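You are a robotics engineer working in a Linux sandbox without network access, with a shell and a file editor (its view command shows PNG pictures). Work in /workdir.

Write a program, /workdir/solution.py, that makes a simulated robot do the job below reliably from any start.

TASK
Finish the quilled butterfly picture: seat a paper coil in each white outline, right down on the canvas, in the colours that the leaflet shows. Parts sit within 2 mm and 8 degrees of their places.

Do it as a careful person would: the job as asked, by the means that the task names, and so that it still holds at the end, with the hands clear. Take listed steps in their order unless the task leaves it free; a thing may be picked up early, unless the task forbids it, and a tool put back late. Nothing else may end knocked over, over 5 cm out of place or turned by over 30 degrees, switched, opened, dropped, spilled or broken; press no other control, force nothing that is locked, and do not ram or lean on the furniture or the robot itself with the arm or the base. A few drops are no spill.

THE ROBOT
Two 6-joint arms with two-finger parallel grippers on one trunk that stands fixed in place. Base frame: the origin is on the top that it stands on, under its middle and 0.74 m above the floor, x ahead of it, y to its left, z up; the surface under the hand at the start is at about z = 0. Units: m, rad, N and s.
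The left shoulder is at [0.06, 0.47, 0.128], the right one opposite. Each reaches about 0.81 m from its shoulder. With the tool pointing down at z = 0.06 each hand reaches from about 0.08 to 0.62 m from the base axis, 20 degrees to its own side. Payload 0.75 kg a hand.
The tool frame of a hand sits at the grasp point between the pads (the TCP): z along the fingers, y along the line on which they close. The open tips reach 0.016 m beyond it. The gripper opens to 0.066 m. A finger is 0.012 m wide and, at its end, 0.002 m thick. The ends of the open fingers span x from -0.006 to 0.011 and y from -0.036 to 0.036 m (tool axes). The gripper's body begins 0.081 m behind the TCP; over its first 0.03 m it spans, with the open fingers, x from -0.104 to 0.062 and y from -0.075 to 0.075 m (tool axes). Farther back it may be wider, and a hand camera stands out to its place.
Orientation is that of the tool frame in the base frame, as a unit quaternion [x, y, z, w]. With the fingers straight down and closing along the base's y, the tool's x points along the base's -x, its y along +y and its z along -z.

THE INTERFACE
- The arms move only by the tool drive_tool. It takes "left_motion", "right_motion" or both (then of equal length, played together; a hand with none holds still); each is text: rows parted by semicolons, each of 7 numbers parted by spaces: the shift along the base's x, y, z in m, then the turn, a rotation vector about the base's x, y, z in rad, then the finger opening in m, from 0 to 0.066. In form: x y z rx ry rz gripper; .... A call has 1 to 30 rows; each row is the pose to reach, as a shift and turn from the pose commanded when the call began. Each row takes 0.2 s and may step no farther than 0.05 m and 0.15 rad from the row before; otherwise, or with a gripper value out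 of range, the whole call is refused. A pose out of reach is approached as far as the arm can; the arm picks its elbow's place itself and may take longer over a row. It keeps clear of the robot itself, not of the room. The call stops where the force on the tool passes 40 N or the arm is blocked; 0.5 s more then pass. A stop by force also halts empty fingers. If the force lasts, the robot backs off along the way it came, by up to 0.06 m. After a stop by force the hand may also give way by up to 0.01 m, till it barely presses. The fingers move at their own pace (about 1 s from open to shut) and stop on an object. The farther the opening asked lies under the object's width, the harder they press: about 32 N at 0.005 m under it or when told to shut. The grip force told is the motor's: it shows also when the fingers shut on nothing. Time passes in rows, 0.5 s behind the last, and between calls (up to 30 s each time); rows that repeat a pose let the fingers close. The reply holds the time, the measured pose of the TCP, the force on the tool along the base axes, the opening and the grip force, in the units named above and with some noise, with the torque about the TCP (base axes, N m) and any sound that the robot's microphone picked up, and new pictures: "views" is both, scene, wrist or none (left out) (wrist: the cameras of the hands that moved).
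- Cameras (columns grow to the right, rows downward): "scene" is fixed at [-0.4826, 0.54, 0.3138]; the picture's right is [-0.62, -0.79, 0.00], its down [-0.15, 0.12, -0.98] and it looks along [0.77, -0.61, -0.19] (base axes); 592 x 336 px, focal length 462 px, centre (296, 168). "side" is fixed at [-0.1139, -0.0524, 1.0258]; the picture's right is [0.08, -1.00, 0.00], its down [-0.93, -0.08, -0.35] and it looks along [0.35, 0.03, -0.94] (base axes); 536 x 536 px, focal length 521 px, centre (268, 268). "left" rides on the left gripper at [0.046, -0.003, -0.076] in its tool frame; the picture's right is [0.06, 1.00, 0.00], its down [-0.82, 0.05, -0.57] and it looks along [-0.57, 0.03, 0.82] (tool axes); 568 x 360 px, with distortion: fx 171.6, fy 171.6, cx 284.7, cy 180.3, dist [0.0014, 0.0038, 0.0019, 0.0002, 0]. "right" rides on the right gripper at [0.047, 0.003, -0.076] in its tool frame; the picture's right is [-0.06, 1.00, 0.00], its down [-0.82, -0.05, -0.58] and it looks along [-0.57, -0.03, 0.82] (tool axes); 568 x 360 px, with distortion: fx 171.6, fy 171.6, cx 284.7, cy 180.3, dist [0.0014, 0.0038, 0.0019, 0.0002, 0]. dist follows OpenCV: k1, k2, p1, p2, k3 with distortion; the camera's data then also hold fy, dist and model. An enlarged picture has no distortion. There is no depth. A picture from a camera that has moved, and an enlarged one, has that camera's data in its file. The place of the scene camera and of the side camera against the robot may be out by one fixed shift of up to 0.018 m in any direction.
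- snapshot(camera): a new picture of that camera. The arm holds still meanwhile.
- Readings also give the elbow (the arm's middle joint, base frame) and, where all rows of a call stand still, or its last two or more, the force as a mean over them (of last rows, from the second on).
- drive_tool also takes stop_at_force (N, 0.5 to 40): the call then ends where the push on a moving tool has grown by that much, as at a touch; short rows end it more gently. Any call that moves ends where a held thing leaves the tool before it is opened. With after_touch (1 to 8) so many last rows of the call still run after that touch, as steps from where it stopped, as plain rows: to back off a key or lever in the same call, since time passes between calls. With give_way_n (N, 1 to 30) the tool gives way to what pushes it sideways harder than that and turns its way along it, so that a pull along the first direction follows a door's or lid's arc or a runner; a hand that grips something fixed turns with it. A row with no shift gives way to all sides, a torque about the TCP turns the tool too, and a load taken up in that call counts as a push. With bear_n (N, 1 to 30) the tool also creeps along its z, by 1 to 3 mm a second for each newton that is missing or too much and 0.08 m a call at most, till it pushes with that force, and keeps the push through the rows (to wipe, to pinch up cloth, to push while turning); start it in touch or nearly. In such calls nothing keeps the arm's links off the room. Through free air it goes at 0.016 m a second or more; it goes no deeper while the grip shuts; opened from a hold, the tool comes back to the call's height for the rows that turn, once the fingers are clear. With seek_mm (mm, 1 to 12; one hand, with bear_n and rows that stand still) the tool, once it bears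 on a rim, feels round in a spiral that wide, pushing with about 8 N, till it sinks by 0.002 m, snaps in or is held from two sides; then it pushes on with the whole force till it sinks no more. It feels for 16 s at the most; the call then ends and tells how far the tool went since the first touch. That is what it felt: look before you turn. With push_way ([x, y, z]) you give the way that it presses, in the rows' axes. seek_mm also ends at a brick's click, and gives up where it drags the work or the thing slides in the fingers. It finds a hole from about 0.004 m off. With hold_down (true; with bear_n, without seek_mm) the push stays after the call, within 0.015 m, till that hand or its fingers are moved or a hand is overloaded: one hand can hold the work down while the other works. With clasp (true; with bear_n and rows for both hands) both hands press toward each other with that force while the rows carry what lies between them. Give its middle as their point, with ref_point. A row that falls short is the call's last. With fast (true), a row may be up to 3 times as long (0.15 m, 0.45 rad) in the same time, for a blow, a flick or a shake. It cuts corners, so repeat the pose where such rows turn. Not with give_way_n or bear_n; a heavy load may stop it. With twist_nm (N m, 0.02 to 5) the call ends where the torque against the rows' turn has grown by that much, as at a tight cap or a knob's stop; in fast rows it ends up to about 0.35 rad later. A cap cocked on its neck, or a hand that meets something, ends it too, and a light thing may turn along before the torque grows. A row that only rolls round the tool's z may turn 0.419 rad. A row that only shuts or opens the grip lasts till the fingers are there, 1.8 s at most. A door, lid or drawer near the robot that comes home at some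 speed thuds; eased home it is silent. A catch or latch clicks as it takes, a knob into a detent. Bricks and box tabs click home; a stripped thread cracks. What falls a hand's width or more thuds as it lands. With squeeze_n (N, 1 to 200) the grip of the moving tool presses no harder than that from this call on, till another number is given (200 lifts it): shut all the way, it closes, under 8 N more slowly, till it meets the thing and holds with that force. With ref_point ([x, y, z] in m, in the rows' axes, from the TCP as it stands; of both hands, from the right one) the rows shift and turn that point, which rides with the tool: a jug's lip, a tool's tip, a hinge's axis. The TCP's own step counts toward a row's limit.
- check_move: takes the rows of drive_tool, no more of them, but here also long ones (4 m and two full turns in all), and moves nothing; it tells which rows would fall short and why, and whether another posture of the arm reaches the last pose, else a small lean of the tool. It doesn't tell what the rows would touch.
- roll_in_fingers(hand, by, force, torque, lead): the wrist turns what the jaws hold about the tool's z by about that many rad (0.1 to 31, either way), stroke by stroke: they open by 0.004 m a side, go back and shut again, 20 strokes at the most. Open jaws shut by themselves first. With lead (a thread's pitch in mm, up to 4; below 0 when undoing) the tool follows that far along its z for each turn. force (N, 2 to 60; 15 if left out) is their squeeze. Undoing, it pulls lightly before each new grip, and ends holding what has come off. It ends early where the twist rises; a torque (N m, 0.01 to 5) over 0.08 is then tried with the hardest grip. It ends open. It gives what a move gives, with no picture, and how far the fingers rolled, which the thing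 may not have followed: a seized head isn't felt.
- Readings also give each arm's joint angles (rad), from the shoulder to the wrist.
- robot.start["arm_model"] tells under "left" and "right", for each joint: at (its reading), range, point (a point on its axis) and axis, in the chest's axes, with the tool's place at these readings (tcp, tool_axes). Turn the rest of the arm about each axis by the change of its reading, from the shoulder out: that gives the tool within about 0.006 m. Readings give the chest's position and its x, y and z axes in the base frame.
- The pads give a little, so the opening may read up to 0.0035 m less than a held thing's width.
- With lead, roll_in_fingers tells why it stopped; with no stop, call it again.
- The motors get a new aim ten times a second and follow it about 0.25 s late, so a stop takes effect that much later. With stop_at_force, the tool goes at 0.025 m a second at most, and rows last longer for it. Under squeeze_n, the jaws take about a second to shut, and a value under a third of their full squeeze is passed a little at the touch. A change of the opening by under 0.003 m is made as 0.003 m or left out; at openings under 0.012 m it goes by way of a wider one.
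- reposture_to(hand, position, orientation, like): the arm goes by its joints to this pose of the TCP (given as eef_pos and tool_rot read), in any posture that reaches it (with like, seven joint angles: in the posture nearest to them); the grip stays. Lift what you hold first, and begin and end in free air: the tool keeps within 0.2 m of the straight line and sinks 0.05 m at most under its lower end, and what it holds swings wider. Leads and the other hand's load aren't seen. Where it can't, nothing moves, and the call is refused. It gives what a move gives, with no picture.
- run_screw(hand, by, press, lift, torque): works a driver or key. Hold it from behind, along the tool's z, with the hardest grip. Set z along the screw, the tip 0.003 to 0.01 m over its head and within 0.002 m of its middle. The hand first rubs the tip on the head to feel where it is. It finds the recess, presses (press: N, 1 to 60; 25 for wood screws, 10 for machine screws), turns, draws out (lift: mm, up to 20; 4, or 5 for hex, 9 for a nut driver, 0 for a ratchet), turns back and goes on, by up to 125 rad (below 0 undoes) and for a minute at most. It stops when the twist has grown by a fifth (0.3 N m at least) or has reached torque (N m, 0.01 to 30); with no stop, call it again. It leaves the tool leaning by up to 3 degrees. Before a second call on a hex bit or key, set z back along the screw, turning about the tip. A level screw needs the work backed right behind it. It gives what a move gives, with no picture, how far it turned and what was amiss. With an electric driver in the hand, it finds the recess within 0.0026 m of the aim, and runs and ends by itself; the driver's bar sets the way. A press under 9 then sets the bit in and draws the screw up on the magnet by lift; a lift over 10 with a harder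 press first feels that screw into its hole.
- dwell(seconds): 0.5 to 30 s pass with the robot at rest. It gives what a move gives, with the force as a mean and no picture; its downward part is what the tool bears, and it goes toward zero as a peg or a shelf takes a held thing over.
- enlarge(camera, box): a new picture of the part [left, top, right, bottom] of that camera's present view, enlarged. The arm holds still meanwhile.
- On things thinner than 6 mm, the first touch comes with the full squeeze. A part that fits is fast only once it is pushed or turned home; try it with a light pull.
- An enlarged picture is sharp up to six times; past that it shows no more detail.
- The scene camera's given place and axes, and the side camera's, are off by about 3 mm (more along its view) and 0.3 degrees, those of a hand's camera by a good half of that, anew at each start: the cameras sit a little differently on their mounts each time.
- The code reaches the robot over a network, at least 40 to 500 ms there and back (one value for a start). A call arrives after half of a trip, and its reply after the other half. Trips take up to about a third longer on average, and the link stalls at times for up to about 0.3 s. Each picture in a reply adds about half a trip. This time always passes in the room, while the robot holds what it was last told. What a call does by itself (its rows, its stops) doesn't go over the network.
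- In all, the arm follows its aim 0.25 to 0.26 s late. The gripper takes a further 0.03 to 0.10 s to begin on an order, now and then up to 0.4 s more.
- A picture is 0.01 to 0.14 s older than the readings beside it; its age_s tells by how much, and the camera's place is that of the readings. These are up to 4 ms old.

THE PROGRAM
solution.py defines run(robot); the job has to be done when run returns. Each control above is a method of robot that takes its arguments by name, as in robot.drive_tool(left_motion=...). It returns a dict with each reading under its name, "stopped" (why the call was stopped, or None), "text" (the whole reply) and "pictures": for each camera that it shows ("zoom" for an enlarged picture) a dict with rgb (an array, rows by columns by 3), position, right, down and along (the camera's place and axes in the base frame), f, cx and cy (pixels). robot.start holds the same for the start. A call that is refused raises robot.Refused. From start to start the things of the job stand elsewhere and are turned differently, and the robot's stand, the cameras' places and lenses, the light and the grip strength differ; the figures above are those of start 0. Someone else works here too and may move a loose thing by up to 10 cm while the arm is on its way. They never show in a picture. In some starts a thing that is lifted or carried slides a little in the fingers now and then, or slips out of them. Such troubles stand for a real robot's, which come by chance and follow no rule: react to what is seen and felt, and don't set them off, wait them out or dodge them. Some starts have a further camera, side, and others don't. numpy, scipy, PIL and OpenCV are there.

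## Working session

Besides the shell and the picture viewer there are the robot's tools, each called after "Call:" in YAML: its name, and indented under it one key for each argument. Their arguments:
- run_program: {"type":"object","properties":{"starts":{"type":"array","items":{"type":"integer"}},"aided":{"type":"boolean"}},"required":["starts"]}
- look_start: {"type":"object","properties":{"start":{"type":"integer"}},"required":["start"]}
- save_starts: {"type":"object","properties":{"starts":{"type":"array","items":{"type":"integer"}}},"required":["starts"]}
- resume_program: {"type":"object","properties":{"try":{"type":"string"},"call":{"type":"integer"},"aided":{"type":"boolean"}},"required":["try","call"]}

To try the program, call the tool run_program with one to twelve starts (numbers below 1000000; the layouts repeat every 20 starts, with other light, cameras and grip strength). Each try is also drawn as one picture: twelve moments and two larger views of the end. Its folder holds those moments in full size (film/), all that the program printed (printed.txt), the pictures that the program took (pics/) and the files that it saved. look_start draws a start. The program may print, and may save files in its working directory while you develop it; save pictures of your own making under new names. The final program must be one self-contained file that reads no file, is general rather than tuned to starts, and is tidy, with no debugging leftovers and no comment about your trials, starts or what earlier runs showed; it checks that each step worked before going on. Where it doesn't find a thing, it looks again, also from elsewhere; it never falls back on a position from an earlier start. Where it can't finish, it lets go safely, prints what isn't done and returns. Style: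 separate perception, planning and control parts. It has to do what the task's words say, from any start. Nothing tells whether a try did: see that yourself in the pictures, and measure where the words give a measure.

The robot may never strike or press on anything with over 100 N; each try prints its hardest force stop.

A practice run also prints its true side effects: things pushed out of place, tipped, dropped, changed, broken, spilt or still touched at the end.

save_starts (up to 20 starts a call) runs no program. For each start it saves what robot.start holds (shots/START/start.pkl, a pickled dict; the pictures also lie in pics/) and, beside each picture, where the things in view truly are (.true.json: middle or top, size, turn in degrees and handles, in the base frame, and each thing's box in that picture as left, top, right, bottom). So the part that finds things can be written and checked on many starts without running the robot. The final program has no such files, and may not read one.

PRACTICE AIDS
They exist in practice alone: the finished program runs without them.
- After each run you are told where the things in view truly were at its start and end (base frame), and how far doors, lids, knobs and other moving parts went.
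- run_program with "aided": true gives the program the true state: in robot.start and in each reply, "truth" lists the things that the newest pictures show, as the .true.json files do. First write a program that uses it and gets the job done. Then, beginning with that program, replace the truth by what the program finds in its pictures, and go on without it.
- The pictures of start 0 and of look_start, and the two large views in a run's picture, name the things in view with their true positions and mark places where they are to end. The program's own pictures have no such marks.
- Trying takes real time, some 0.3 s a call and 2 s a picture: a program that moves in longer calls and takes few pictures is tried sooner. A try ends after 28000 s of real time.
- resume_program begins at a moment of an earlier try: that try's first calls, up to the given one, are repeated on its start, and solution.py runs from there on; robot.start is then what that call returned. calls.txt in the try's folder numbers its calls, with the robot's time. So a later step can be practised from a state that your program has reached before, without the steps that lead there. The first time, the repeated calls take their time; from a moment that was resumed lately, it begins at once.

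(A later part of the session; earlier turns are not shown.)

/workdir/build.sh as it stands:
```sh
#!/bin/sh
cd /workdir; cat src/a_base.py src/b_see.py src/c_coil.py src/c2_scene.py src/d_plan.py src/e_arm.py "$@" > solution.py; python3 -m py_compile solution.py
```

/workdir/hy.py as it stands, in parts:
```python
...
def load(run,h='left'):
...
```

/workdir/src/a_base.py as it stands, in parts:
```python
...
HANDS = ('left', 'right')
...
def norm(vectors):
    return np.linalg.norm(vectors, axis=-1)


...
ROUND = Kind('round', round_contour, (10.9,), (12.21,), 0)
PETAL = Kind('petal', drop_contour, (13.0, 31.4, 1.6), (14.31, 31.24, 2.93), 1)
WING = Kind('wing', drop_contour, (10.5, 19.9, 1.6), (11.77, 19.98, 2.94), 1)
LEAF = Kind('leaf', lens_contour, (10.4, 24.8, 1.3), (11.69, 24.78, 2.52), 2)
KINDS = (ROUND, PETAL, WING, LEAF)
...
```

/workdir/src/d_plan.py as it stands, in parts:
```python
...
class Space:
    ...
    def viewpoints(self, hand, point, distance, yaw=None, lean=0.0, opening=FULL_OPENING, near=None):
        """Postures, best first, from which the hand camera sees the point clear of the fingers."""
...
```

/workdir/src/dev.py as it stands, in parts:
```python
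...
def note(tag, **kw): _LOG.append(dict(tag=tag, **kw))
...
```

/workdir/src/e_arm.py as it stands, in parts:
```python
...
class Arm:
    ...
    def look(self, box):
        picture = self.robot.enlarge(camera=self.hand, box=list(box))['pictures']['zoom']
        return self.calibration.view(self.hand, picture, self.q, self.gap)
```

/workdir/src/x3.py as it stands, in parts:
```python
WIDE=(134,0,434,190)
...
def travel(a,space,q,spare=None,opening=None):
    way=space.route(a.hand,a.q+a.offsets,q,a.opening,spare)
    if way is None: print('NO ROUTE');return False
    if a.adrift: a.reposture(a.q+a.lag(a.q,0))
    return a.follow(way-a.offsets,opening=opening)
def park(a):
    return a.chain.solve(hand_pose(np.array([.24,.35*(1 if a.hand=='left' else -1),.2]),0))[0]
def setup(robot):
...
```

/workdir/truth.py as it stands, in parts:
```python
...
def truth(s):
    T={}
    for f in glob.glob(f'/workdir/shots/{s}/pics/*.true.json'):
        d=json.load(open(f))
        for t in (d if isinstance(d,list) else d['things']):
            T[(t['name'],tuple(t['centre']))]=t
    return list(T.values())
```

```bash
cd /workdir && cat src/c2_scene.py src/d_plan.py src/e_arm.py
```

```text
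# ======================================================================================================
# What is known of the table
# ======================================================================================================

@dataclass(eq=False)
class Coil:
    kind: Kind
    colour: str
    pose: np.ndarray
    failures: int = 0

    @property
    def middle(self):
        return carry(self.pose, (self.kind.body.points[:, 0].mean(), 0.0, COIL_HEIGHT / 2))

    def corners(self):
        return carry(self.pose, self.kind.body.corners())

    def distance(self, points):
        local, body = carry(inverse(self.pose), points), self.kind.body
        beside = (local[..., :2] @ body.normals.T - (body.points * body.normals).sum(1)).max(-1)
        return np.maximum(beside, local[..., 2] - COIL_HEIGHT)


@dataclass(eq=False)
class Outline:
    kind: Kind
    pose: np.ndarray
    colour: str = None
    coil: Coil = None

    def takes(self, coil):
        return (coil.kind, coil.colour) == (self.kind, self.colour)


@dataclass
class Scene:
    calibration: Calibration
    outlines: list = field(default_factory=lambda: [Outline(kind, pose) for kind, pose in PATTERN])
    coils: list = field(default_factory=list)
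    leaflet: np.ndarray = None

    def place_of(self, outline):
        return self.calibration.canvas @ outline.pose

    def fixtures(self):
        """The canvas and the leaflet as solids."""
        half, outer = CANVAS_SIZE / 2, CANVAS_SIZE / 2 + FRAME_WIDTH
        boxes = [box_corners((-half[0], half[0]), (-half[1], half[1]), (0.0, CANVAS_TOP)),
                 box_corners((-outer[0], outer[0]), (-outer[1], outer[1]), (0.0, FRAME_TOP))]
        solids = [solid(carry(self.calibration.canvas, box)) for box in boxes]
        return solids + ([] if self.leaflet is None else [solid(carry(self.leaflet, LEAFLET_CORNERS))])

    def free_spots(self, coil):
        """Places on the table or on the bare canvas with room for the coil and the fingers, from the middle out."""
        spots = table_grid((0.1, -0.3), (0.45, 0.3), 0.01, 0.0).reshape(-1, 3)
        local = carry(inverse(self.calibration.canvas), spots)[:, :2]
        beyond = (np.abs(local) - CANVAS_SIZE / 2).max(1)
        walls = norm(local[:, None] - np.vstack([WALLS.points[::4], TRIMMINGS])).min(1)
        radius = norm(coil.kind.body.points).max() + 4 * MM
        spots[:, 2] = np.where(beyond < 0, CANVAS_TOP, 0.0) + self.calibration.canvas[2, 3] * (beyond < 0)
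        free = np.where(beyond < 0, (walls > radius) & (beyond < -0.02), beyond > FRAME_WIDTH + radius)
        for faces in self.fixtures()[2:]:
            free &= distance_to(faces, spots) > radius + 0.01
        for other in self.coils:
            if other is not coil:
                free &= other.distance(spots + (0, 0, 0.005)) > radius + 0.006
        chosen = []
        for spot in spots[free][np.argsort(norm(spots[free, :2] - (0.27, 0.0)))]:
            if len(chosen) < 24 and all(norm(spot - other) > 0.045 for other in chosen):
                chosen.append(spot)
        return np.array(chosen)


# ======================================================================================================
# Planning: what is in the way, and which postures are good
# ======================================================================================================

def solid(corners):
    """The faces of the convex hull of the corners, as rows of outward normal and offset."""
    return np.unique(ConvexHull(corners).equations.round(6), axis=0)


def post(foot, top, radius):
    ring = radius * at_height(heading(np.arange(10) * np.pi / 5), 0.0)
    return solid(np.vstack([ring + foot, ring + top]))


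def distance_to(faces, points):
    return (points @ faces[:, :3].T + faces[:, 3]).max(-1)


def along_edges(corners, count):
    """Points on the closed line through the corners."""
    corners = np.array(corners, float)
    return np.linspace(corners, np.roll(corners, -1, 0), count, endpoint=False).reshape(-1, 3)


TRUNK = [post((0, 0, -0.01), (0, 0, 0.085), 0.05), post((0, 0, 0.07), (-0.1, 0, 0.5), 0.028)]
HAND_BODY = np.vstack([
    along_edges([(-0.03, -0.075, -0.081), (0.03, -0.075, -0.081), (0.03, 0.075, -0.081), (-0.03, 0.075, -0.081)], 5),
    along_edges([(-0.104, -0.025, -0.085), (-0.06, -0.025, -0.081), (-0.06, 0.025, -0.081), (-0.104, 0.025, -0.085)], 2),
    box_corners((0.04,), (-0.016, 0.0, 0.016), (-0.066,)), box_corners((0.062,), (-0.016, 0.0, 0.016), (-0.075, -0.11)),
    box_corners((-0.03, 0.03), (-0.075, 0.075), (-0.111,)), box_corners((-0.104,), (-0.025, 0.025), (-0.14,)),
    box_corners((-0.04, 0.04), (-0.04, 0.04), (-0.16, -0.23))])
FINGER = np.vstack([np.linspace((x0, y0, TIP_LENGTH), (x1, y1, -0.058), 7)
                    for x0, x1 in ((-0.005, -0.024), (0.007, 0.026)) for y0, y1 in ((0.0, 0.0), (0.002, 0.034))])
SWING_LIMITS = np.radians([-64.0, 76.2])
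FOREARM_RADIUS = 0.04
TRAVEL_HEIGHT = 0.048
NO_WAY = 1e3


class Space:
    """Judges true postures of the arms against what stands on the table."""

    def __init__(self, scene, calibration):
        self.scene, self.calibration = scene, calibration

    def clearance(self, hand, q, opening, spare=None):
        """The least distance of the fingers, and of the rest of the hand and the forearm, from anything."""
        chain = self.calibration.chains[hand]
        tool, joints, _ = chain.frames(q)
        half = np.broadcast_to(opening, q.shape[:-1])[..., None, None] / 2 * (0, 1, 0)
        fingers = carry(tool, np.concatenate([FINGER + half, (FINGER + half) * (1, -1, 1)], -2))
        forearm = np.moveaxis(np.linspace(joints[..., 4, :], joints[..., 2, :], 6)[:4], 0, -2)
        points = np.concatenate([fingers, carry(tool, HAND_BODY), forearm], -2)
        x, y = chain.shoulder[:2]
        mount = [post((x, y, -0.01), (x, y, 0.012), 0.115), post((x, y, 0.0), (x, y, 0.2), 0.068)]
        distance = points[..., 2].copy()
        for faces in TRUNK + mount + self.scene.fixtures():
            distance = np.minimum(distance, distance_to(faces, points))
        for coil in self.scene.coils:
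            if coil is not spare:
                near = norm(points - coil.pose[:3, 3]) < 0.06
                distance[near] = np.minimum(distance[near], coil.distance(points[near]))
        distance[..., -4:] -= FOREARM_RADIUS
        return distance[..., :2 * len(FINGER)].min(-1), distance[..., 2 * len(FINGER):].min(-1)

    def strain(self, hand, q):
        """A cost that grows toward the joints' limits and toward the stretched elbow and wrist."""
        chain = self.calibration.chains[hand]
        read = q - self.calibration.offsets(hand)
        room = np.minimum(read - chain.limits[:, 0], chain.limits[:, 1] - read)
        room[..., 0] = 8 * np.minimum(read[..., 0] - SWING_LIMITS[0], SWING_LIMITS[1] - read[..., 0]) + 0.08
        room[..., 2] = np.minimum(room[..., 2], read[..., 2] - 0.5)
        room[..., 4] = np.minimum(room[..., 4], read[..., 4] - 0.2)
        return np.where(room.min(-1) > 0.08, (np.clip(1 - room / 0.35, 0, 1) ** 2).sum(-1), NO_WAY)

    def rate(self, hand, poses, opening, spare=None, margin=0.0):
        """The posture for each tool pose, and its cost."""
        q, reached = self.calibration.chains[hand].solve(poses)
        cost = np.where(reached, self.strain(hand, q), NO_WAY)
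        fit = cost < NO_WAY
        fingers, body = self.clearance(hand, q[fit], np.broadcast_to(opening, fit.shape)[fit], spare)
        cost[fit] += np.where((fingers > 1 * MM + margin) & (body > 3 * MM + margin),
                              4 * np.clip(1 - (body - margin) / 0.02, 0, 1) ** 2, NO_WAY)
        return q, cost

    def sweep(self, hand, first, last, count=10):
        """Postures from first to last, with the tool's height and its distance from the shoulder running evenly."""
        chain = self.calibration.chains[hand]
        q = np.linspace(first, last, count)
        tools = chain.tool(q)
        arms = tools[:, :2, 3] - chain.shoulder[:2]
        tools[:, :2, 3] = chain.shoulder[:2] + unit(arms) * np.linspace(norm(arms[0]), norm(arms[-1]), count)[:, None]
        tools[:, 2, 3] = np.linspace(tools[0, 2, 3], tools[-1, 2, 3], count)
        even, reached = chain.solve(tools, q)
        good = reached.all() and (self.strain(hand, even[1:-1]) < NO_WAY).all()
        return even if good else q

    def route(self, hand, first, last, opening, spare=None):
        """Postures that lead clear of everything from first to last, as well as can be."""
        chain = self.calibration.chains[hand]
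        side = np.sign(chain.shoulder[1])
        hub = chain.solve(hand_pose(np.array([0.25, 0.22 * side, 0.13]), 0.0))[0]
        hub[5] = (first[5] + last[5]) / 2

        def lifted(q, height):
            above, reached = chain.solve(raised(chain.tool(q), height), q)
            return above if reached else q

        ends = np.minimum(*self.clearance(hand, np.array([first, last]), opening, spare))
        wanted, best = min(0.015, ends.min() - 2 * MM), (-np.inf, None)
        for height, via in ((0.0, []), (0.03, []), (0.08, []), (0.0, [hub]), (0.06, [hub])):
            stops = [first] + ([lifted(first, height)] + via + [lifted(last, height)] if height else via) + [last]
            way = np.vstack([self.sweep(hand, a, b, int(np.abs(a - b).max() / 0.12) + 3)[1:]
                             for a, b in zip(stops, stops[1:])])
            clear = np.minimum(*self.clearance(hand, way, opening, spare)).min()
            if clear >= wanted:
                return way
            best = max(best, (clear, way), key=lambda option: option[0])
        return best[1] if best[0] > 0 else None

    def viewpoints(self, hand, point, distance, yaw=None, lean=0.0, opening=FULL_OPENING, near=None):
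        """Postures, best first, from which the hand camera sees the point clear of the fingers."""
        yaws, leans = (grid.ravel() for grid in np.meshgrid(np.arange(-12, 12) * np.pi / 12, np.arange(-3, 9) * 0.15))
        sight = self.calibration.mount(hand)[:3, 3] + distance * np.array([-np.sin(0.11), 0.0, np.cos(0.11)])
        poses = np.array([hand_pose(point, *turn) for turn in zip(yaws, leans)]) @ rigid(-sight)
        q, cost = self.rate(hand, poses, opening, margin=0.02)
        cost += 6 * (leans - lean) ** 2
        if yaw is not None:
            cost += 2 * wrap(yaws - yaw) ** 2
        if near is not None:
            cost += 0.1 * np.abs(q - near).max(-1)
        return [q[i] for i in np.argsort(cost)[:5] if cost[i] < NO_WAY]


# ======================================================================================================
# Planning: grasps, and which coil goes where
# ======================================================================================================

@dataclass(eq=False)
class Grasp:
    """A way to hold a coil: the tool's pose in the coil's frame, and the opening that clears the coil."""
    grip: np.ndarray
    opening: float
    cost: float


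def make_grasp(kind, yaw, lean, tip_height, cost, lengthwise=False):
    """The pads meet the coil where it is widest, or at its two ends; the fingers end tip_height over its foot."""
    points = kind.body.points
    middle = np.array([(points[:, 0].min() + points[:, 0].max()) / 2 if lengthwise else 0.0, 0.0, 0.0])
    grip = hand_pose(middle, yaw, lean) @ rigid((-0.001 - 0.005 * np.sin(lean), 0.0, 3.5 * MM - TIP_LENGTH))
    grip = raised(grip, tip_height - carry(grip, FINGER)[:, 2].min())
    span = 2 * np.abs(carry(inverse(grip), kind.body.corners())[:, 1]).max()
    return Grasp(grip, min(span + 0.013, FULL_OPENING), cost + 5 * lean ** 2)


def seating_grasps(kind):
    """Grasps that leave the lower half of the coil free to enter its outline."""
    leans = (-0.5, -0.4, -0.3, -0.15, 0.0, 0.15, 0.3, 0.4, 0.5)
    across = (0.0, np.pi) if kind.symmetry else np.arange(8) * np.pi / 4
    grasps = [make_grasp(kind, yaw, lean, 8 * MM, 0.0) for yaw in across for lean in leans]
    if kind.symmetry:
        grasps += [make_grasp(kind, yaw, lean, 8 * MM, 5.0, True) for yaw in (-np.pi / 2, np.pi / 2) for lean in leans]
    return grasps


def fetching_grasps(kind):
    """Grasps that only have to bring a coil to a better place. Askew ones turn the coil as they close."""
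    leans = np.r_[-0.6:0.61:0.15, 0.68:1.01:0.04]
    if not kind.symmetry:
        return [make_grasp(kind, yaw, lean, 5.5 * MM, 0.0) for yaw in np.arange(12) * np.pi / 6 for lean in leans]
    askew = np.arange(-4, 5) * (0.1 if kind is LEAF else 0.19)
    return ([make_grasp(kind, side + turn, lean, 5.5 * MM, 8 * turn ** 2 * (3 if kind is LEAF else 1))
             for side in (0.0, np.pi) for turn in askew for lean in leans]
            + [make_grasp(kind, side + turn, lean, 5.5 * MM, 3.0 + 20 * turn ** 2, True)
               for side in (-np.pi / 2, np.pi / 2) for turn in (-0.15, 0.0, 0.15) for lean in leans])


SEATING_GRASPS = {kind: seating_grasps(kind) for kind in KINDS}
FETCHING_GRASPS = {kind: fetching_grasps(kind) for kind in KINDS}


def equivalents(kind):
    """The turns that leave a coil of this kind looking the same."""
    count = kind.symmetry or 8
    return np.array([planar(0, 0, 2 * np.pi * k / count) for k in range(count)])


@dataclass
class Move:
    """One hand takes a coil and sets it down at the goal, which is an outline or a place on the way to it."""
    cost: float
    coil: object
    hand: str
    grasp: Grasp
    goal: np.ndarray
    outline: object = None


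class Planner:
    RELAY_COST = 2.0

    def __init__(self, scene, space):
        self.scene, self.space = scene, space

    def costs(self, hand, grasps, poses, coil, release=False):
        """The cost of each grasp (rows) on the coil at each pose (columns), with room to rise from it."""
        tools = poses[None] @ np.array([grasp.grip for grasp in grasps])[:, None]
        openings = np.array([grasp.opening - release * 0.005 for grasp in grasps])[:, None]
        q, cost = self.space.rate(hand, tools, openings, coil)
        fit = cost < NO_WAY
        if fit.any():
            tools[..., 2, 3] += np.maximum(TRAVEL_HEIGHT - poses[:, 2, 3], 0.02)
            above, reached = self.space.calibration.chains[hand].solve(tools[fit], q[fit])
            cost[fit] += np.where(reached, 0.5 * self.space.strain(hand, above), NO_WAY)
        return np.where(cost < NO_WAY / 2, cost, NO_WAY)

    def seatings(self, coil, outline):
        """For each hand, the cost of each seating grasp at the outline and the pose in which it seats the coil."""
        goals = self.scene.place_of(outline) @ equivalents(coil.kind)
        grasps = SEATING_GRASPS[coil.kind]
        table = {}
        for hand in HANDS:
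            cost = self.costs(hand, grasps, goals, coil, release=True)
            table[hand] = (cost.min(1) + [grasp.cost for grasp in grasps], goals[cost.argmin(1)])
        return table

    def direct_moves(self, coil, outline):
        grasps = SEATING_GRASPS[coil.kind]
        moves = []
        for hand, (seat, goals) in self.seatings(coil, outline).items():
            cost = seat + self.costs(hand, grasps, coil.pose[None], coil)[:, 0]
            moves += [Move(cost[i], coil, hand, grasps[i], goals[i], outline) for i in np.flatnonzero(cost < NO_WAY)]
        return sorted(moves, key=lambda move: move.cost)

    def relay_moves(self, coil, outline):
        """Moves to a free place from which the coil can be seated, or failing that, to one nearer the middle."""
        spots = self.scene.free_spots(coil)
        if not len(spots):
            return []
        poses = np.array([planar(x, y, yaw, z) for x, y, z in spots for yaw in np.arange(12) * np.pi / 6])
        onward = 30 + 50 * norm(poses[:, :2, 3] - (0.27, 0.0))
        for hand, (seat, _) in self.seatings(coil, outline).items():
            best = [i for i in np.argsort(seat)[:4] if seat[i] < NO_WAY]
            if best:
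                again = self.costs(hand, [SEATING_GRASPS[coil.kind][i] for i in best], poses, coil)
                onward = np.minimum(onward, (again + seat[best, None]).min(0))
        grasps = FETCHING_GRASPS[coil.kind]
        moves = []
        for hand in HANDS:
            take = self.costs(hand, grasps, coil.pose[None], coil)[:, 0] + [grasp.cost for grasp in grasps]
            best = [i for i in np.argsort(take)[:6] if take[i] < NO_WAY]
            if best:
                cost = self.costs(hand, [grasps[i] for i in best], poses, coil, release=True) + take[best, None]
                cost += onward + self.RELAY_COST + 10 * poses[:, 2, 3] + norm(poses[:, :2, 3] - coil.pose[:2, 3])
                moves += [Move(row.min(), coil, hand, grasps[i], poses[row.argmin()])
                          for i, row in zip(best, cost) if row.min() < NO_WAY]
        return moves

    def next_moves(self, coils, outlines):
        """Pairs coils with outlines and gives, best first, the moves for the pair that is easiest now."""
        direct = {(i, j): self.direct_moves(coil, outline)
                  for i, coil in enumerate(coils) for j, outline in enumerate(outlines) if outline.takes(coil)}
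        costs = np.full((len(coils), len(outlines)), NO_WAY)
        for (i, j), moves in direct.items():
            costs[i, j] = min(moves[0].cost if moves else NO_WAY, self.RELAY_COST + 1) + 10 * coils[i].failures
        pairs = [pair for pair in zip(*linear_sum_assignment(costs)) if pair in direct]
        for i, j in sorted(pairs, key=lambda pair: costs[pair]):
            moves = direct[i, j]
            if not moves or moves[0].cost > self.RELAY_COST:
                moves = moves + self.relay_moves(coils[i], outlines[j])
            yield from sorted(moves, key=lambda move: move.cost)[:8]


# ======================================================================================================
# Control: one arm
# ======================================================================================================

def pose_read(reply, hand):
    return rigid(reply[hand + '_eef_pos'], Rotation.from_quat(reply[hand + '_tool_rot']).as_rotvec())


class Arm:
    """Moves one arm by joint angles as its motors read them. The aim is what the motors are told."""
    SAG = np.array([0.0, 3.3, 2.2, 0.0, 0.0, 0.0]) * 1e-3
    PLAY = np.array([2.0, 8.0, 4.0, 2.5, 4.0, 3.0]) * 1e-3
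    PLAY_PER_LOAD = np.array([0.0, 1.5, 1.2, 0.0, 0.0, 0.0]) * 1e-3

    def __init__(self, robot, hand, calibration):
        self.robot, self.hand, self.calibration = robot, hand, calibration
        self.chain = calibration.chains[hand]
        self.opening = FULL_OPENING
        self.read(robot.start)
        self.aim, self.adrift = self.q, True

    def read(self, reply):
        angles = np.array(reply[self.hand + '_joint angles'])[self.chain.used]
        self.q = self.chain.solve(pose_read(reply, self.hand), angles)[0]
        self.gap = reply[self.hand + '_finger_gap']
        self.reply = reply
        return reply

    @property
    def offsets(self):
        return self.calibration.offsets(self.hand)

    @property
    def tool(self):
        return self.chain.tool(self.q + self.offsets)

    def angles_for(self, pose, near=None):
        return self.chain.solve(pose, (self.q if near is None else near) + self.offsets)[0] - self.offsets

    def lag(self, q, way):
        """How far the aim has to lie beyond q for joints that move that way."""
        load = self.chain.gravity(q)
        return -self.SAG * load + way * (self.PLAY + self.PLAY_PER_LOAD * np.abs(load))

    def reposture(self, aim):
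        """Goes to an aim by the joints; unlike rows, this does not build on the aim before."""
        pose = self.chain.tool(aim)
        like = np.zeros(self.chain.count)
        like[self.chain.used] = aim
        self.read(self.robot.reposture_to(hand=self.hand, position=pose[:3, 3].tolist(), like=like.tolist(),
                                          orientation=Rotation.from_matrix(pose[:3, :3]).as_quat().tolist()))
        self.aim, self.adrift = aim, False

    def play(self, aims, opening=None, **options):
        """Runs through the aims, one row each."""
        self.opening = self.opening if opening is None else opening
        aims = np.array(aims)
        while len(aims):
            rows = offset(self.chain.tool(self.aim), self.chain.tool(aims[:30]))
            rows = rows[:max(1, np.argmax(np.r_[norm(rows[:, 3:]) > 2.0, True]))]
            text = ';'.join(' '.join('%.6f' % value for value in (*row, self.opening)) for row in rows)
            self.read(self.robot.drive_tool(**{self.hand + '_motion': text}, views='none', **options))
            self.aim, aims = aims[len(rows) - 1], aims[len(rows):]
            if self.reply['stopped'] or 'out of reach' in self.reply['text']:
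                print('CUT', self.reply['stopped'], [l for l in self.reply['text'].split('\n') if 'out of reach' in l])
                self.aim, self.adrift = self.q, True
                return False
        return True

    def rows_to(self, aims, step=0.04):
        """The way through the aims, cut into rows that are short enough."""
        rows, last = [], self.aim
        for aim in aims:
            way = offset(self.chain.tool(np.linspace(last, aim, 9)[:-1]), self.chain.tool(np.linspace(last, aim, 9)[1:]))
            count = int(8 * max(norm(way[:, :3]).max() / step, norm(way[:, 3:]).max() / 0.12)) + 1
            rows += list(np.linspace(last, aim, count + 1)[1:])
            last = aim
        return rows

    def follow(self, postures, step=0.04, opening=None, **options):
        """Runs through the postures, with sag and play allowed for."""
        postures = np.array(postures)
        ways = np.clip(np.diff(np.vstack([self.q, postures]), axis=0) / 0.004, -1, 1)
        return self.play(self.rows_to(postures + self.lag(postures, ways), step), opening, **options)

    def look(self, box):
        picture = self.robot.enlarge(camera=self.hand, box=list(box))['pictures']['zoom']
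        return self.calibration.view(self.hand, picture, self.q, self.gap)
```

```bash
cd /workdir && cat src/x3.py src/dev.py; cat t_plan.py truth.py lg.py
```

```text
WIDE=(134,0,434,190)
CLOSE=(184,95,384,222)
KN={'round coil':ROUND,'petal coil':PETAL,'wing coil':WING,'leaf coil':LEAF}
def show(T): return np.r_[T[:3,3]*1e3,np.degrees(turn_of(T))]
U=np.array([1e3,1e3,1e3,57.3,57.3,57.3])
def travel(a,space,q,spare=None,opening=None):
    way=space.route(a.hand,a.q+a.offsets,q,a.opening,spare)
    if way is None: print('NO ROUTE');return False
    if a.adrift: a.reposture(a.q+a.lag(a.q,0))
    return a.follow(way-a.offsets,opening=opening)
def park(a):
    return a.chain.solve(hand_pose(np.array([.24,.35*(1 if a.hand=='left' else -1),.2]),0))[0]
def setup(robot):
    st=robot.start
    cal=Calibration({h:Chain(st,h) for h in HANDS},{h:inverse(pose_read(st,h))@camera_pose(st['pictures'][h]) for h in HANDS})
    arms={h:Arm(robot,h,cal) for h in HANDS}
    T=st['truth'];c=np.array([t for t in T if t['name']=='outlined canvas'][0]['centre'])
    cal.values[24:27]=c[0],c[1],-np.pi/2
    sc=Scene(cal);l=[t for t in T if t['name']=='leaflet'][0];sc.leaflet=planar(*l['centre'][:2],np.radians(l['yaw']))@rigid((0,-.0965,0))
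    for o,col in zip(sc.outlines,['yellow','pink','purple','purple','pink','pink','purple','orange','orange','green','green']): o.colour=col
    for t in T:
        if t['name'] in KN:
            k=KN[t['name']];P=planar(*t['centre'][:2],np.radians(t['yaw']))@rigid((-{PETAL:.01,WING:.0055}.get(k,0),0,0))
            sc.coils.append(Coil(k,{ROUND:'yellow',WING:'orange',LEAF:'green'}.get(k),P))
    for i,k in enumerate([c for c in sc.coils if c.kind is PETAL]): k.colour=('pink','purple')[i%2]
    space=Space(sc,cal)
    for h in HANDS: arms[h].reposture(park(arms[h]))
    for h in HANDS:
        a=arms[h];sg=1 if h=='left' else -1
        for d,yaw,lean in((.3,0,0),(.2,-.9,0),(.17,-2.0,0),(.17,-1.4,.45),(.17,-.3,.4),(.16,.8,0)):
            qs=space.viewpoints(h,np.r_[c[:2]+[0,.02*sg],.02],d,yaw*sg,lean)
            if not qs: print('no view');continue
            travel(a,space,qs[0]);note('move',h=h,aim=a.aim,q=a.q)
            v=a.look(WIDE);f=sight_canvas(v,cal.canvas)
            if f is None or f.share<.9: print('no canvas',f and f.share);continue
            err=offset(cal.canvas@inverse(f.pose)@rigid(f.pivot),rigid(f.pivot));cal.add(v,f)
            print(h,f.visible,round(f.share,2),err*U)
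        travel(a,space,park(a))
    for h in HANDS:
        x=cal.arm_values(h);print(np.degrees(x[:6]),x[6:9]*1e3,np.degrees(x[9:]),cal.values[24:]*[1e3,1e3,57.3,1e3])
    note('cal',values=cal.values.copy(),mounts=cal.mounts)
    return cal,arms,sc,space
def line(a,goal,n=3):
    d=offset(a.tool,goal);t=a.tool;qs=[];q=a.q
    for k in range(1,n+1):
        q=a.angles_for(nudged(t,d*k/n,t[:3,3]),q);qs.append(q)
    return qs
def ilc(a,goal,n=5,rise=.012,tol=.0002):
    q1=a.angles_for(goal);q0=a.angles_for(raised(goal,rise),q1)
    way=np.sign(q1-q0);small=np.abs(q1-q0)<.004
    way=np.where(small,1,way);q0=np.where(small,q1-.004,q0)
    corr=np.zeros(6)
    for i in range(n):
        top=q0+a.lag(q0,-way)+corr
        aims=[top,top]+[q0+(q1-q0)*k+a.lag(q1,way)+corr for k in(.33,.67,1)]
        a.play(a.rows_to(aims));e=offset(a.tool,goal);note('ilc',h=a.hand,aim=a.aim,q=a.q,way=way,q1=q1,q0=q0)
        print('   ilc',e*U,'dq',(q1-a.q)*1e3,'lag',(a.aim-a.q)*1e3)
        if norm(e[:2])<tol and abs(e[2])<.001: break
        corr+=(q1-a.q)*(1 if i==0 else .7)
def guess_colour(v,coil):
    x=chroma(v.rgb)[v.shadow([coil.corners()])&~v.fingers]
    return max(PAPERS,key=lambda n:(norm(x-PAPERS[n])<.06).sum())
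def run(robot):
    cal,arms,sc,space=setup(robot);pl=Planner(sc,space);last=None
    for step,sq in enumerate((5,10,3,20,200,6)):
        todo=[o for o in sc.outlines if o.coil is None]
        if todo[0].kind is ROUND: todo=todo[:1]
        if step>=3: todo=[o for o in todo if o.kind is (WING,LEAF,PETAL)[step-3]]
        loose=[c for c in sc.coils if all(o.coil is not c for o in sc.outlines)]
        m=next(pl.next_moves(loose,todo));a=arms[m.hand];coil=m.coil;kind=coil.kind;g=m.grasp.grip
        print('=====',step,m.hand,kind.name,'cost',m.cost,'squeeze',sq,m.outline and sc.outlines.index(m.outline),show(g))
        if last and last is not a: travel(last,space,park(last))
        last=a
        travel(a,space,a.chain.solve(raised(coil.pose@g,.04))[0],opening=m.grasp.opening)
        v=a.look((164,40,404,192));col=guess_colour(v,coil);sy=.2 if kind is not ROUND else .001
        f=fit_coil(v,kind,col,coil.pose,spreads(.01,.002,.005,sy),.005);pose=f.pose;note('fit',kind=kind.name,col=col,pose=f.pose,cam=v.camera,tool=v.tool,what='far')
        print('coil',col,offset(coil.pose,pose)*U,f.visible,f.share)
        pose=planar(*pose[:2,3],yaw_of(pose))
        ilc(a,pose@g,2,.02,.001)
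        v=a.look(CLOSE);f=fit_coil(v,kind,col,pose,spreads(.01,.003,.005,sy),.002);print('low',offset(pose,f.pose)*U,f.visible,f.share);note('fit',kind=kind.name,col=col,pose=f.pose,cam=v.camera,tool=v.tool,what='low')
        a.play([a.aim]*2,0.0,squeeze_n=sq);print('grip',a.gap,a.reply[a.hand+'_grip_force'])
        a.play([a.aim]*5);print('grip',a.gap,a.reply[a.hand+'_grip_force'])
        sp=spreads(.002,.002,.03,sy/2)
        v=a.look(CLOSE);f=fit_coil(v,kind,col,f.pose,sp,.003);held=inverse(v.tool)@f.pose;print('shut',offset(pose,f.pose)*U,f.visible,f.share,offset(g,inverse(held))*U);note('fit',kind=kind.name,col=col,pose=f.pose,cam=v.camera,tool=v.tool,what='shut')
        a.follow(line(a,raised(a.tool,.048)))
        v=a.look(CLOSE);f=fit_coil(v,kind,col,v.tool@held,sp,.002);held=inverse(v.tool)@f.pose;print('up',f.visible,f.share,offset(g,inverse(held))*U,a.gap);note('fit',kind=kind.name,col=col,pose=f.pose,cam=v.camera,tool=v.tool,what='up')
        local=inverse(cal.canvas)@m.goal;target=m.goal
        travel(a,space,a.chain.solve(raised(target@inverse(held),.035))[0],coil)
        a.follow(line(a,raised(target@inverse(held),.018)))
        for rep in range(2):
            v=a.look(CLOSE);f=fit_coil(v,kind,col,v.tool@held,sp,.002);held=inverse(v.tool)@f.pose;print('hover',f.visible,f.share,offset(g,inverse(held))*U,a.gap);note('fit',kind=kind.name,col=col,pose=f.pose,cam=v.camera,tool=v.tool,what='hover')
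            v=a.look((114,10,454,225));c=fit_canvas(v,cal.canvas,spreads(.001,.001,.005,.005),.002,[carry(v.tool@held,kind.body.corners())]+[o.coil.corners() for o in sc.outlines if o.coil])
            if c:
                print('canvas',c.visible,c.share,offset(cal.canvas@inverse(c.pose)@rigid(c.pivot),rigid(c.pivot))*U)
                target=c.pose@local
            if rep==0: ilc(a,raised(target@inverse(held),.0075),6)
        goal=target@inverse(held);print('left over',offset(a.tool,goal)*U)
        for k in range(3):
            q=a.angles_for(raised(a.tool,-.003));a.play([a.aim+(q-a.q)]);print('  down',offset(a.tool,goal)*U,a.reply[a.hand+'_force'],(a.aim-a.q)*1e3)
        a.look(CLOSE)
        a.play([a.aim]*2,kind.width+.008);a.look(CLOSE)
        a.follow(line(a,raised(a.tool,.04)));a.look(WIDE)
        coil.pose=m.goal
        if m.outline: m.outline.coil=coil
        print('goal',show(m.goal))
    travel(a,space,park(a))


# ---- development wrapper ----
import pickle as _pickle, traceback as _tb
np.set_printoptions(precision=2, suppress=True, linewidth=200)
_LOG = []
def note(tag, **kw): _LOG.append(dict(tag=tag, **kw))
class _Logged:
    def __init__(s, robot): s._r = robot; s.start = robot.start; s.Refused = robot.Refused; _LOG.append(dict(tag='start', r=robot.start))
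    def __getattr__(s, name):
        f = getattr(s._r, name)
        def call(**kw):
            r = f(**kw); _LOG.append(dict(tag=name, kw=kw, r=r)); return r
        return call
_run = run
def run(robot):
    try: _run(_Logged(robot))
    finally: _pickle.dump(_LOG, open('log.pkl', 'wb'))
from truth import *
import sys,time
exec(''.join(open('src/'+f+'.py').read() for f in('a_base','b_see','c_coil','c2_scene','d_plan')))
np.set_printoptions(precision=3,suppress=True,linewidth=200)
KN={'round coil':ROUND,'petal coil':PETAL,'wing coil':WING,'leaf coil':LEAF}
def pose_read(reply, hand): return rigid(reply[hand + '_eef_pos'], Rotation.from_quat(reply[hand + '_tool_rot']).as_rotvec())
def build(s,off=0):
    st=pickle.load(open(f'shots/{s}/start.pkl','rb'));T=truth(s)
    cal=Calibration({h:Chain(st,h) for h in HANDS},{h:inverse(pose_read(st,h))@camera_pose(st['pictures'][h]) for h in HANDS})
    cal.values[[0,12]]=np.radians(off)
    c=[t for t in T if t['name']=='outlined canvas'][0]['centre'];cal.values[24:27]=c[0],c[1],-np.pi/2
    sc=Scene(cal);l=[t for t in T if t['name']=='leaflet'][0];sc.leaflet=planar(*l['centre'][:2],np.radians(l['yaw']))@rigid((0,-.0965,0))
    for o,col in zip(sc.outlines,['yellow','pink','purple','purple','pink','pink','purple','orange','orange','green','green']): o.colour=col
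    for t in T:
        if t['name'] in KN:
            k=KN[t['name']];P=planar(*t['centre'][:2],np.radians(t['yaw']))@rigid((-{PETAL:.01,WING:.0055}.get(k,0),0,0))
            col={ROUND:'yellow',WING:'orange',LEAF:'green'}.get(k)
            if col is None:
                votes=[]
                for cam in('side','scene','left','right'):
                    if cam not in st['pictures']:continue
                    for u in json.load(open(f'shots/{s}/pics/000_{cam}.true.json'))['things']:
                        if u['centre']==t['centre'] and 'box' in u:
                            b=np.clip(u['box'],0,None);x=chroma(st['pictures'][cam]['rgb'].astype(np.float32))[b[1]:b[3],b[0]:b[2]].reshape(-1,3)
                            votes.append([(norm(x-PAPERS[n])<.06).sum() for n in('pink','purple')])
                col=('pink','purple')[np.sum(votes,0).argmax()]
            sc.coils.append(Coil(k,col,P))
    return sc,cal
if __name__=='__main__':
  off=float(sys.argv[1])
  for s in map(int,sys.argv[2:]):
    sc,cal=build(s,off);sp=Space(sc,cal);pl=Planner(sc,sp);out=[];t0=time.time()
    for step in range(25):
        todo=[o for o in sc.outlines if o.coil is None]
        if not todo:break
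        if todo[0].kind is ROUND: todo=todo[:1]
        loose=[c for c in sc.coils if all(o.coil is not c for o in sc.outlines)]
        m=next(pl.next_moves(loose,todo),None)
        if m is None: out.append('STUCK '+str([(c.kind.name,c.pose[:2,3]) for c in loose]));break
        z=m.grasp.grip[:3,2];lean=np.arcsin(m.grasp.grip[2,0])
        ya=np.degrees(np.arctan2(-m.grasp.grip[0,1],m.grasp.grip[1,1]))
        if m.cost>1 or not m.outline: out.append('%s%s %s>%s c%.1f y%.0f l%.2f'%(m.hand[0],m.coil.kind.name[0],m.coil.pose[:2,3],sc.outlines.index(m.outline) if m.outline else m.goal[:3,3],m.cost,ya,-lean))
        m.coil.pose=m.goal
        if m.outline: m.outline.coil=m.coil
    print(s,'steps',step,'%.0fs'%(time.time()-t0));print('    '+'\n    '.join(out))
import json,glob,pickle,numpy as np
def truth(s):
    T={}
    for f in glob.glob(f'/workdir/shots/{s}/pics/*.true.json'):
        d=json.load(open(f))
        for t in (d if isinstance(d,list) else d['things']):
            T[(t['name'],tuple(t['centre']))]=t
    return list(T.values())
import pickle,sys,numpy as np
np.set_printoptions(precision=3,suppress=True,linewidth=220)
L=pickle.load(open(sys.argv[1]+'/log.pkl','rb'));a,b=(int(sys.argv[2]),int(sys.argv[3])) if len(sys.argv)>2 else (0,10**6)
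n=0
for e in L:
    if 'kw' not in e: continue
    n+=1
    if not a<=n<=b: continue
    kw=dict(e['kw']);r=e['r'];h=kw.get('hand') or kw.get('camera') or ('left' if 'left_motion' in kw else 'right')
    m=kw.pop(h+'_motion',None);kw.pop('views',None)
    if m: rows=m.split(';');kw['rows']=len(rows);kw['last']=np.array(rows[-1].split(),float)
    print(n,e['tag'],h,kw if e['tag']!='reposture_to' else '',r.get('time',''),r.get(h+'_eef_pos',''),r.get(h+'_finger_gap',''),r['stopped'] or '',[k for k in r if k not in L[0]['r'] and 'joints allow' not in k and 'times' not in k] or '')
```

```bash
cd /workdir && sed -i "s/np.radians(t\['yaw'\]))@rigid((-{PETAL/np.radians(t['yaw']+180))@rigid((-{PETAL/" t_plan.py src/x3.py && grep -n "180" t_plan.py src/x3.py | head; (OMP_NUM_THREADS=1 python3 t_plan.py 0 0 1 2 3 4 5 6 7 8 9 > /tmp/p0.txt 2>&1 &) ; OMP_NUM_THREADS=1 python3 t_plan.py 0 10 11 12 13 14 15 16 17 18 19 > /tmp/p1.txt 2>&1; sleep 5; cat /tmp/p0.txt /tmp/p1.txt
```

```text
t_plan.py:16:            k=KN[t['name']];P=planar(*t['centre'][:2],np.radians(t['yaw']+180))@rigid((-{PETAL:.01,WING:.0055}.get(k,0),0,0))
src/x3.py:24:            k=KN[t['name']];P=planar(*t['centre'][:2],np.radians(t['yaw']+180))@rigid((-{PETAL:.01,WING:.0055}.get(k,0),0,0))
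0 steps 12 6s
    rl [ 0.421 -0.365]>[ 0.38 -0.05  0.  ] c3.1 y180 l0.00
1 steps 13 7s
    rl [ 0.289 -0.361]>[ 0.38 -0.05  0.  ] c3.1 y-0 l0.00
    rw [ 0.018 -0.24 ]>[ 0.22 -0.2   0.  ] c4.0 y180 l-0.60
2 steps 11 6s
    
3 steps 11 5s
    
4 steps 11 5s
    
5 steps 13 7s
    rp [ 0.031 -0.218]>[ 0.17 -0.21  0.  ] c5.3 y169 l0.72
    lp [0.01  0.113]>[0.17 0.15 0.  ] c8.1 y90 l0.76
    rl [ 0.258 -0.349]>10 c5.8 y-90 l-0.40
6 steps 12 6s
    ll [ 0.517 -0.008]>10 c1.4 y-0 l-0.50
    rp [ 0.336 -0.2  ]>1 c1.9 y180 l-0.50
    rp [ 0.173 -0.123]>[ 0.17 -0.05  0.  ] c2.3 y-0 l-0.15
7 steps 13 7s
    rw [ 0.03  -0.325]>7 c1.3 y180 l-0.50
    rp [ 0.012 -0.191]>[ 0.22 -0.21  0.  ] c5.9 y-169 l0.80
    rl [ 0.228 -0.322]>[ 0.38 -0.05  0.  ] c3.1 y180 l0.00
8 steps 11 6s
    lp [0.521 0.054]>6 c1.0 y-0 l-0.40
9 steps 13 7s
    rl [ 0.317 -0.36 ]>[ 0.38 -0.05  0.  ] c3.1 y-0 l0.00
    rw [ 0.008 -0.132]>[ 0.27 -0.2   0.  ] c5.5 y-11 l0.76
10 steps 12 6s
    rp [ 0.112 -0.043]>[ 0.22 -0.16  0.  ] c4.3 y-169 l-0.45
11 steps 13 7s
    rp [-0.008 -0.162]>[ 0.18 -0.21  0.  ] c6.8 y-11 l0.80
    lp [0.028 0.185]>[0.12 0.2  0.  ] c7.1 y-90 l-0.60
    rl [ 0.293 -0.249]>10 c5.8 y90 l-0.40
12 steps 12 6s
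    rp [ 0.053 -0.065]>[ 0.12 -0.05  0.  ] c5.5 y-169 l0.68
13 steps 11 6s
    rp [ 0.334 -0.296]>1 c2.3 y180 l-0.50
14 steps 12 6s
    lp [0.015 0.224]>[0.17 0.2  0.  ] c5.6 y11 l0.76
15 steps 13 7s
    lp [0.115 0.133]>[0.22 0.1  0.  ] c3.8 y169 l0.45
    rw [ 0.022 -0.244]>[ 0.21  -0.17   0.017] c7.2 y90 l-0.60
16 steps 12 6s
    rw [ 0.059 -0.178]>7 c1.2 y180 l0.50
    rp [ 0.052 -0.092]>[0.17 0.2  0.  ] c5.0 y-11 l0.68
17 steps 11 6s
    
18 steps 12 7s
    lp [ 0.134 -0.033]>3 c1.3 y-0 l-0.50
    rp [ 0.147 -0.311]>[ 0.17 -0.05  0.  ] c2.5 y-0 l-0.15
    lp [0.463 0.193]>6 c5.0 y90 l0.00
19 steps 13 7s
    rp [ 0.057 -0.154]>6 c1.4 y-0 l0.50
    rl [ 0.497 -0.264]>[ 0.38 -0.05  0.  ] c4.0 y6 l-0.30
    rw [ 0.069 -0.295]>[ 0.27 -0.2   0.  ] c3.3 y-169 l0.30
```

View /workdir/start0/pics/000_side.png

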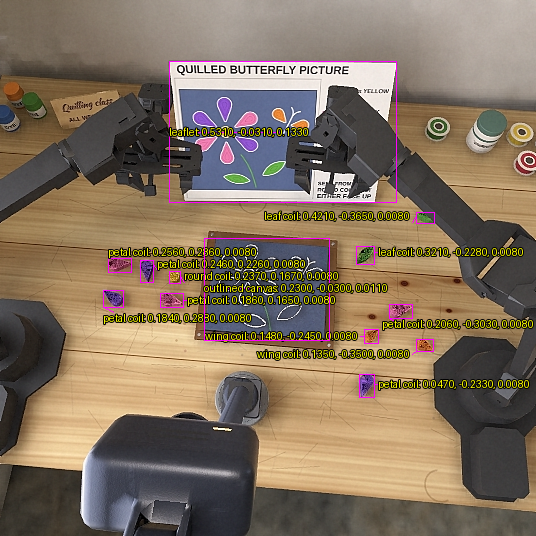

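View /workdir/start0/pics/000_left.png

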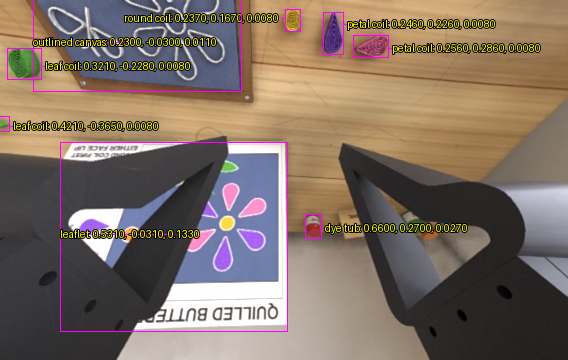

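```bash
cd /workdir && python3 - <<'E'
from truth import *
for s in range(20):
    T=truth(s);l=[t for t in T if t['name']=='leaflet'][0];c=[t for t in T if t['name']=='outlined canvas'][0]
    st=pickle.load(open(f'shots/{s}/start.pkl','rb'))
    print(s,l['centre'],l['yaw'],c['centre'],st['left_eef_pos'],st['right_eef_pos'],list(st['pictures']))
print([ (t['name'],t['size']) for t in T])
E
sed -i 's/^def run(robot):/def run3(robot):/' src/x3.py
cat > src/x9.py <<'E'
SURVEY=(84,0,484,252)
def shot(a,space,tag,p,d,yaw,lean,box):
    qs=space.viewpoints(a.hand,np.array(p,float),d,yaw,lean)
    if not qs: print('no view',tag,p);return
    if not travel(a,space,qs[0]): print('travel failed',tag,p)
    note('move',h=a.hand,aim=a.aim,q=a.q)
    v=a.look(box);note('view',what=tag,h=a.hand,q=v.q,gap=a.gap,p=p)
    return v
def run(robot):
    cal,arms,sc,space=setup(robot)
    for h in HANDS:
        a=arms[h];sg=1 if h=='left' else -1
        shot(a,space,'first',(.26,0,.017),.35,0,0,WIDE)
        shot(a,space,'leaflet',(.58,0,.13),.4,-.45*sg,1.0,SURVEY)
        for x,y in((.47,.25),(.32,.25),(.17,.25),(.02,.22)):
            shot(a,space,'survey',(x,y*sg,0),.32,0,0,SURVEY)
        if h=='left': kinds=(ROUND,PETAL)
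        else: kinds=(WING,LEAF)
        for k in KINDS:
            cs=[c for c in sc.coils if c.kind is k and c.pose[1,3]*sg>0.02 and norm(c.pose[:2,3]-(.28,.22*sg))<.16]
            if not cs: continue
            c=min(cs,key=lambda c:norm(c.pose[:2,3]-(.28,.22*sg)))
            for yaw,lean,d in((0,0,.14),(-1.2,.5,.13),(1.2,.5,.13),(-2.2,0,.14)):
                shot(a,space,'close '+k.name,c.middle,d,yaw*sg,lean,(234,40,334,110))
        travel(a,space,park(a))
E
./build.sh src/x3.py src/x9.py src/dev.py
```

```text
0 [0.531, -0.031, 0.133] -86.0 [0.23, -0.03, 0.011] [0.3141, 0.164, 0.2564] [0.3324, -0.1222, 0.2545] ['scene', 'right', 'left', 'side']
1 [0.543, -0.092, 0.133] -87.0 [0.23, -0.03, 0.011] [0.3041, 0.1815, 0.264] [0.2818, -0.0685, 0.266] ['scene', 'right', 'left', 'side']
2 [0.651, -0.027, 0.133] -83.0 [0.33, -0.03, 0.011] [0.3225, 0.1469, 0.2408] [0.3348, -0.1152, 0.2134] ['scene', 'right', 'left', 'side']
3 [0.621, -0.04, 0.133] -90.0 [0.28, 0.02, 0.011] [0.3459, 0.2357, 0.2476] [0.3419, -0.0924, 0.2126] ['scene', 'right', 'left', 'side']
4 [0.622, 0.038, 0.133] -84.0 [0.28, 0.02, 0.011] [0.3364, 0.2496, 0.2754] [0.2817, -0.0692, 0.2488] ['scene', 'right', 'left', 'side']
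5 [0.528, -0.051, 0.133] -81.0 [0.18, -0.03, 0.011] [0.3317, 0.1245, 0.2138] [0.3293, -0.1288, 0.2132] ['scene', 'right', 'left', 'side']
6 [0.674, -0.029, 0.133] -84.0 [0.33, 0.07, 0.011] [0.3174, 0.3842, 0.2965] [0.2899, 0.0105, 0.2113] ['scene', 'right', 'left', 'side']
7 [0.55, -0.111, 0.133] -101.0 [0.23, -0.03, 0.011] [0.3571, 0.2181, 0.2365] [0.3305, -0.1265, 0.2132] ['scene', 'right', 'left', 'side']
8 [0.67, -0.102, 0.133] -93.0 [0.33, -0.08, 0.011] [0.3424, 0.0919, 0.2126] [0.3072, -0.1754, 0.2936] ['scene', 'right', 'left', 'side']
9 [0.575, -0.043, 0.133] -96.0 [0.23, -0.03, 0.011] [0.2749, 0.2238, 0.3198] [0.2799, -0.0761, 0.2481] ['scene', 'right', 'left', 'side']
10 [0.538, -0.036, 0.133] -90.0 [0.28, 0.02, 0.011] [0.3758, 0.2867, 0.2482] [0.2896, -0.0212, 0.2607] ['scene', 'right', 'left', 'side']
11 [0.506, -0.089, 0.133] -92.0 [0.18, -0.03, 0.011] [0.3195, 0.1534, 0.2837] [0.342, -0.0915, 0.2127] ['scene', 'right', 'left', 'side']
12 [0.565, 0.051, 0.133] -83.0 [0.28, 0.02, 0.011] [0.3243, 0.2649, 0.291] [0.2861, -0.0464, 0.2123] ['scene', 'right', 'left', 'side']
13 [0.66, 0.015, 0.133] -94.0 [0.33, 0.07, 0.011] [0.3437, 0.2386, 0.2139] [0.2877, -0.0366, 0.2115] ['scene', 'right', 'left', 'side']
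14 [0.562, 0.036, 0.133] -87.0 [0.28, 0.02, 0.011] [0.3214, 0.3666, 0.3002] [0.2893, -0.0253, 0.2579] ['scene', 'right', 'left', 'side']
15 [0.627, -0.107, 0.133] -85.0 [0.28, -0.08, 0.011] [0.3343, 0.1178, 0.2132] [0.3329, -0.121, 0.2606] ['scene', 'right', 'left', 'side']
16 [0.575, -0.058, 0.133] -85.0 [0.28, 0.02, 0.011] [0.3312, 0.256, 0.2828] [0.2893, -0.0194, 0.2123] ['scene', 'right', 'left', 'side']
17 [0.633, -0.082, 0.133] -90.0 [0.28, -0.03, 0.011] [0.3613, 0.2114, 0.2134] [0.2804, -0.0747, 0.2558] ['scene', 'right', 'left', 'side']
18 [0.639, 0.025, 0.133] -77.0 [0.33, 0.07, 0.011] [0.3388, 0.2454, 0.2139] [0.3511, -0.0468, 0.2114] ['scene', 'right', 'left', 'side']
19 [0.567, -0.004, 0.133] -89.0 [0.23, -0.03, 0.011] [0.3709, 0.1939, 0.2135] [0.3433, -0.087, 0.2127] ['scene', 'right', 'left', 'side']
[('round coil', [0.022, 0.022, 0.015]), ('petal coil', [0.046, 0.026, 0.015]), ('petal coil', [0.046, 0.026, 0.015]), ('petal coil', [0.046, 0.026, 0.015]), ('petal coil', [0.046, 0.026, 0.015]), ('petal coil', [0.046, 0.026, 0.015]), ('petal coil', [0.046, 0.026, 0.015]), ('leaf coil', [0.052, 0.021, 0.015]), ('leaf coil', [0.052, 0.021, 0.015]), ('wing coil', [0.032, 0.021, 0.015]), ('wing coil', [0.032, 0.021, 0.015]), ('outlined canvas', [0.24, 0.2, 0.022]), ('leaflet', [0.42, 0.193, 0.265]), ('dye tub', [0.04, 0.04, 0.053]), ('quilling class sign', [0.15, 0.054, 0.071])]
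```

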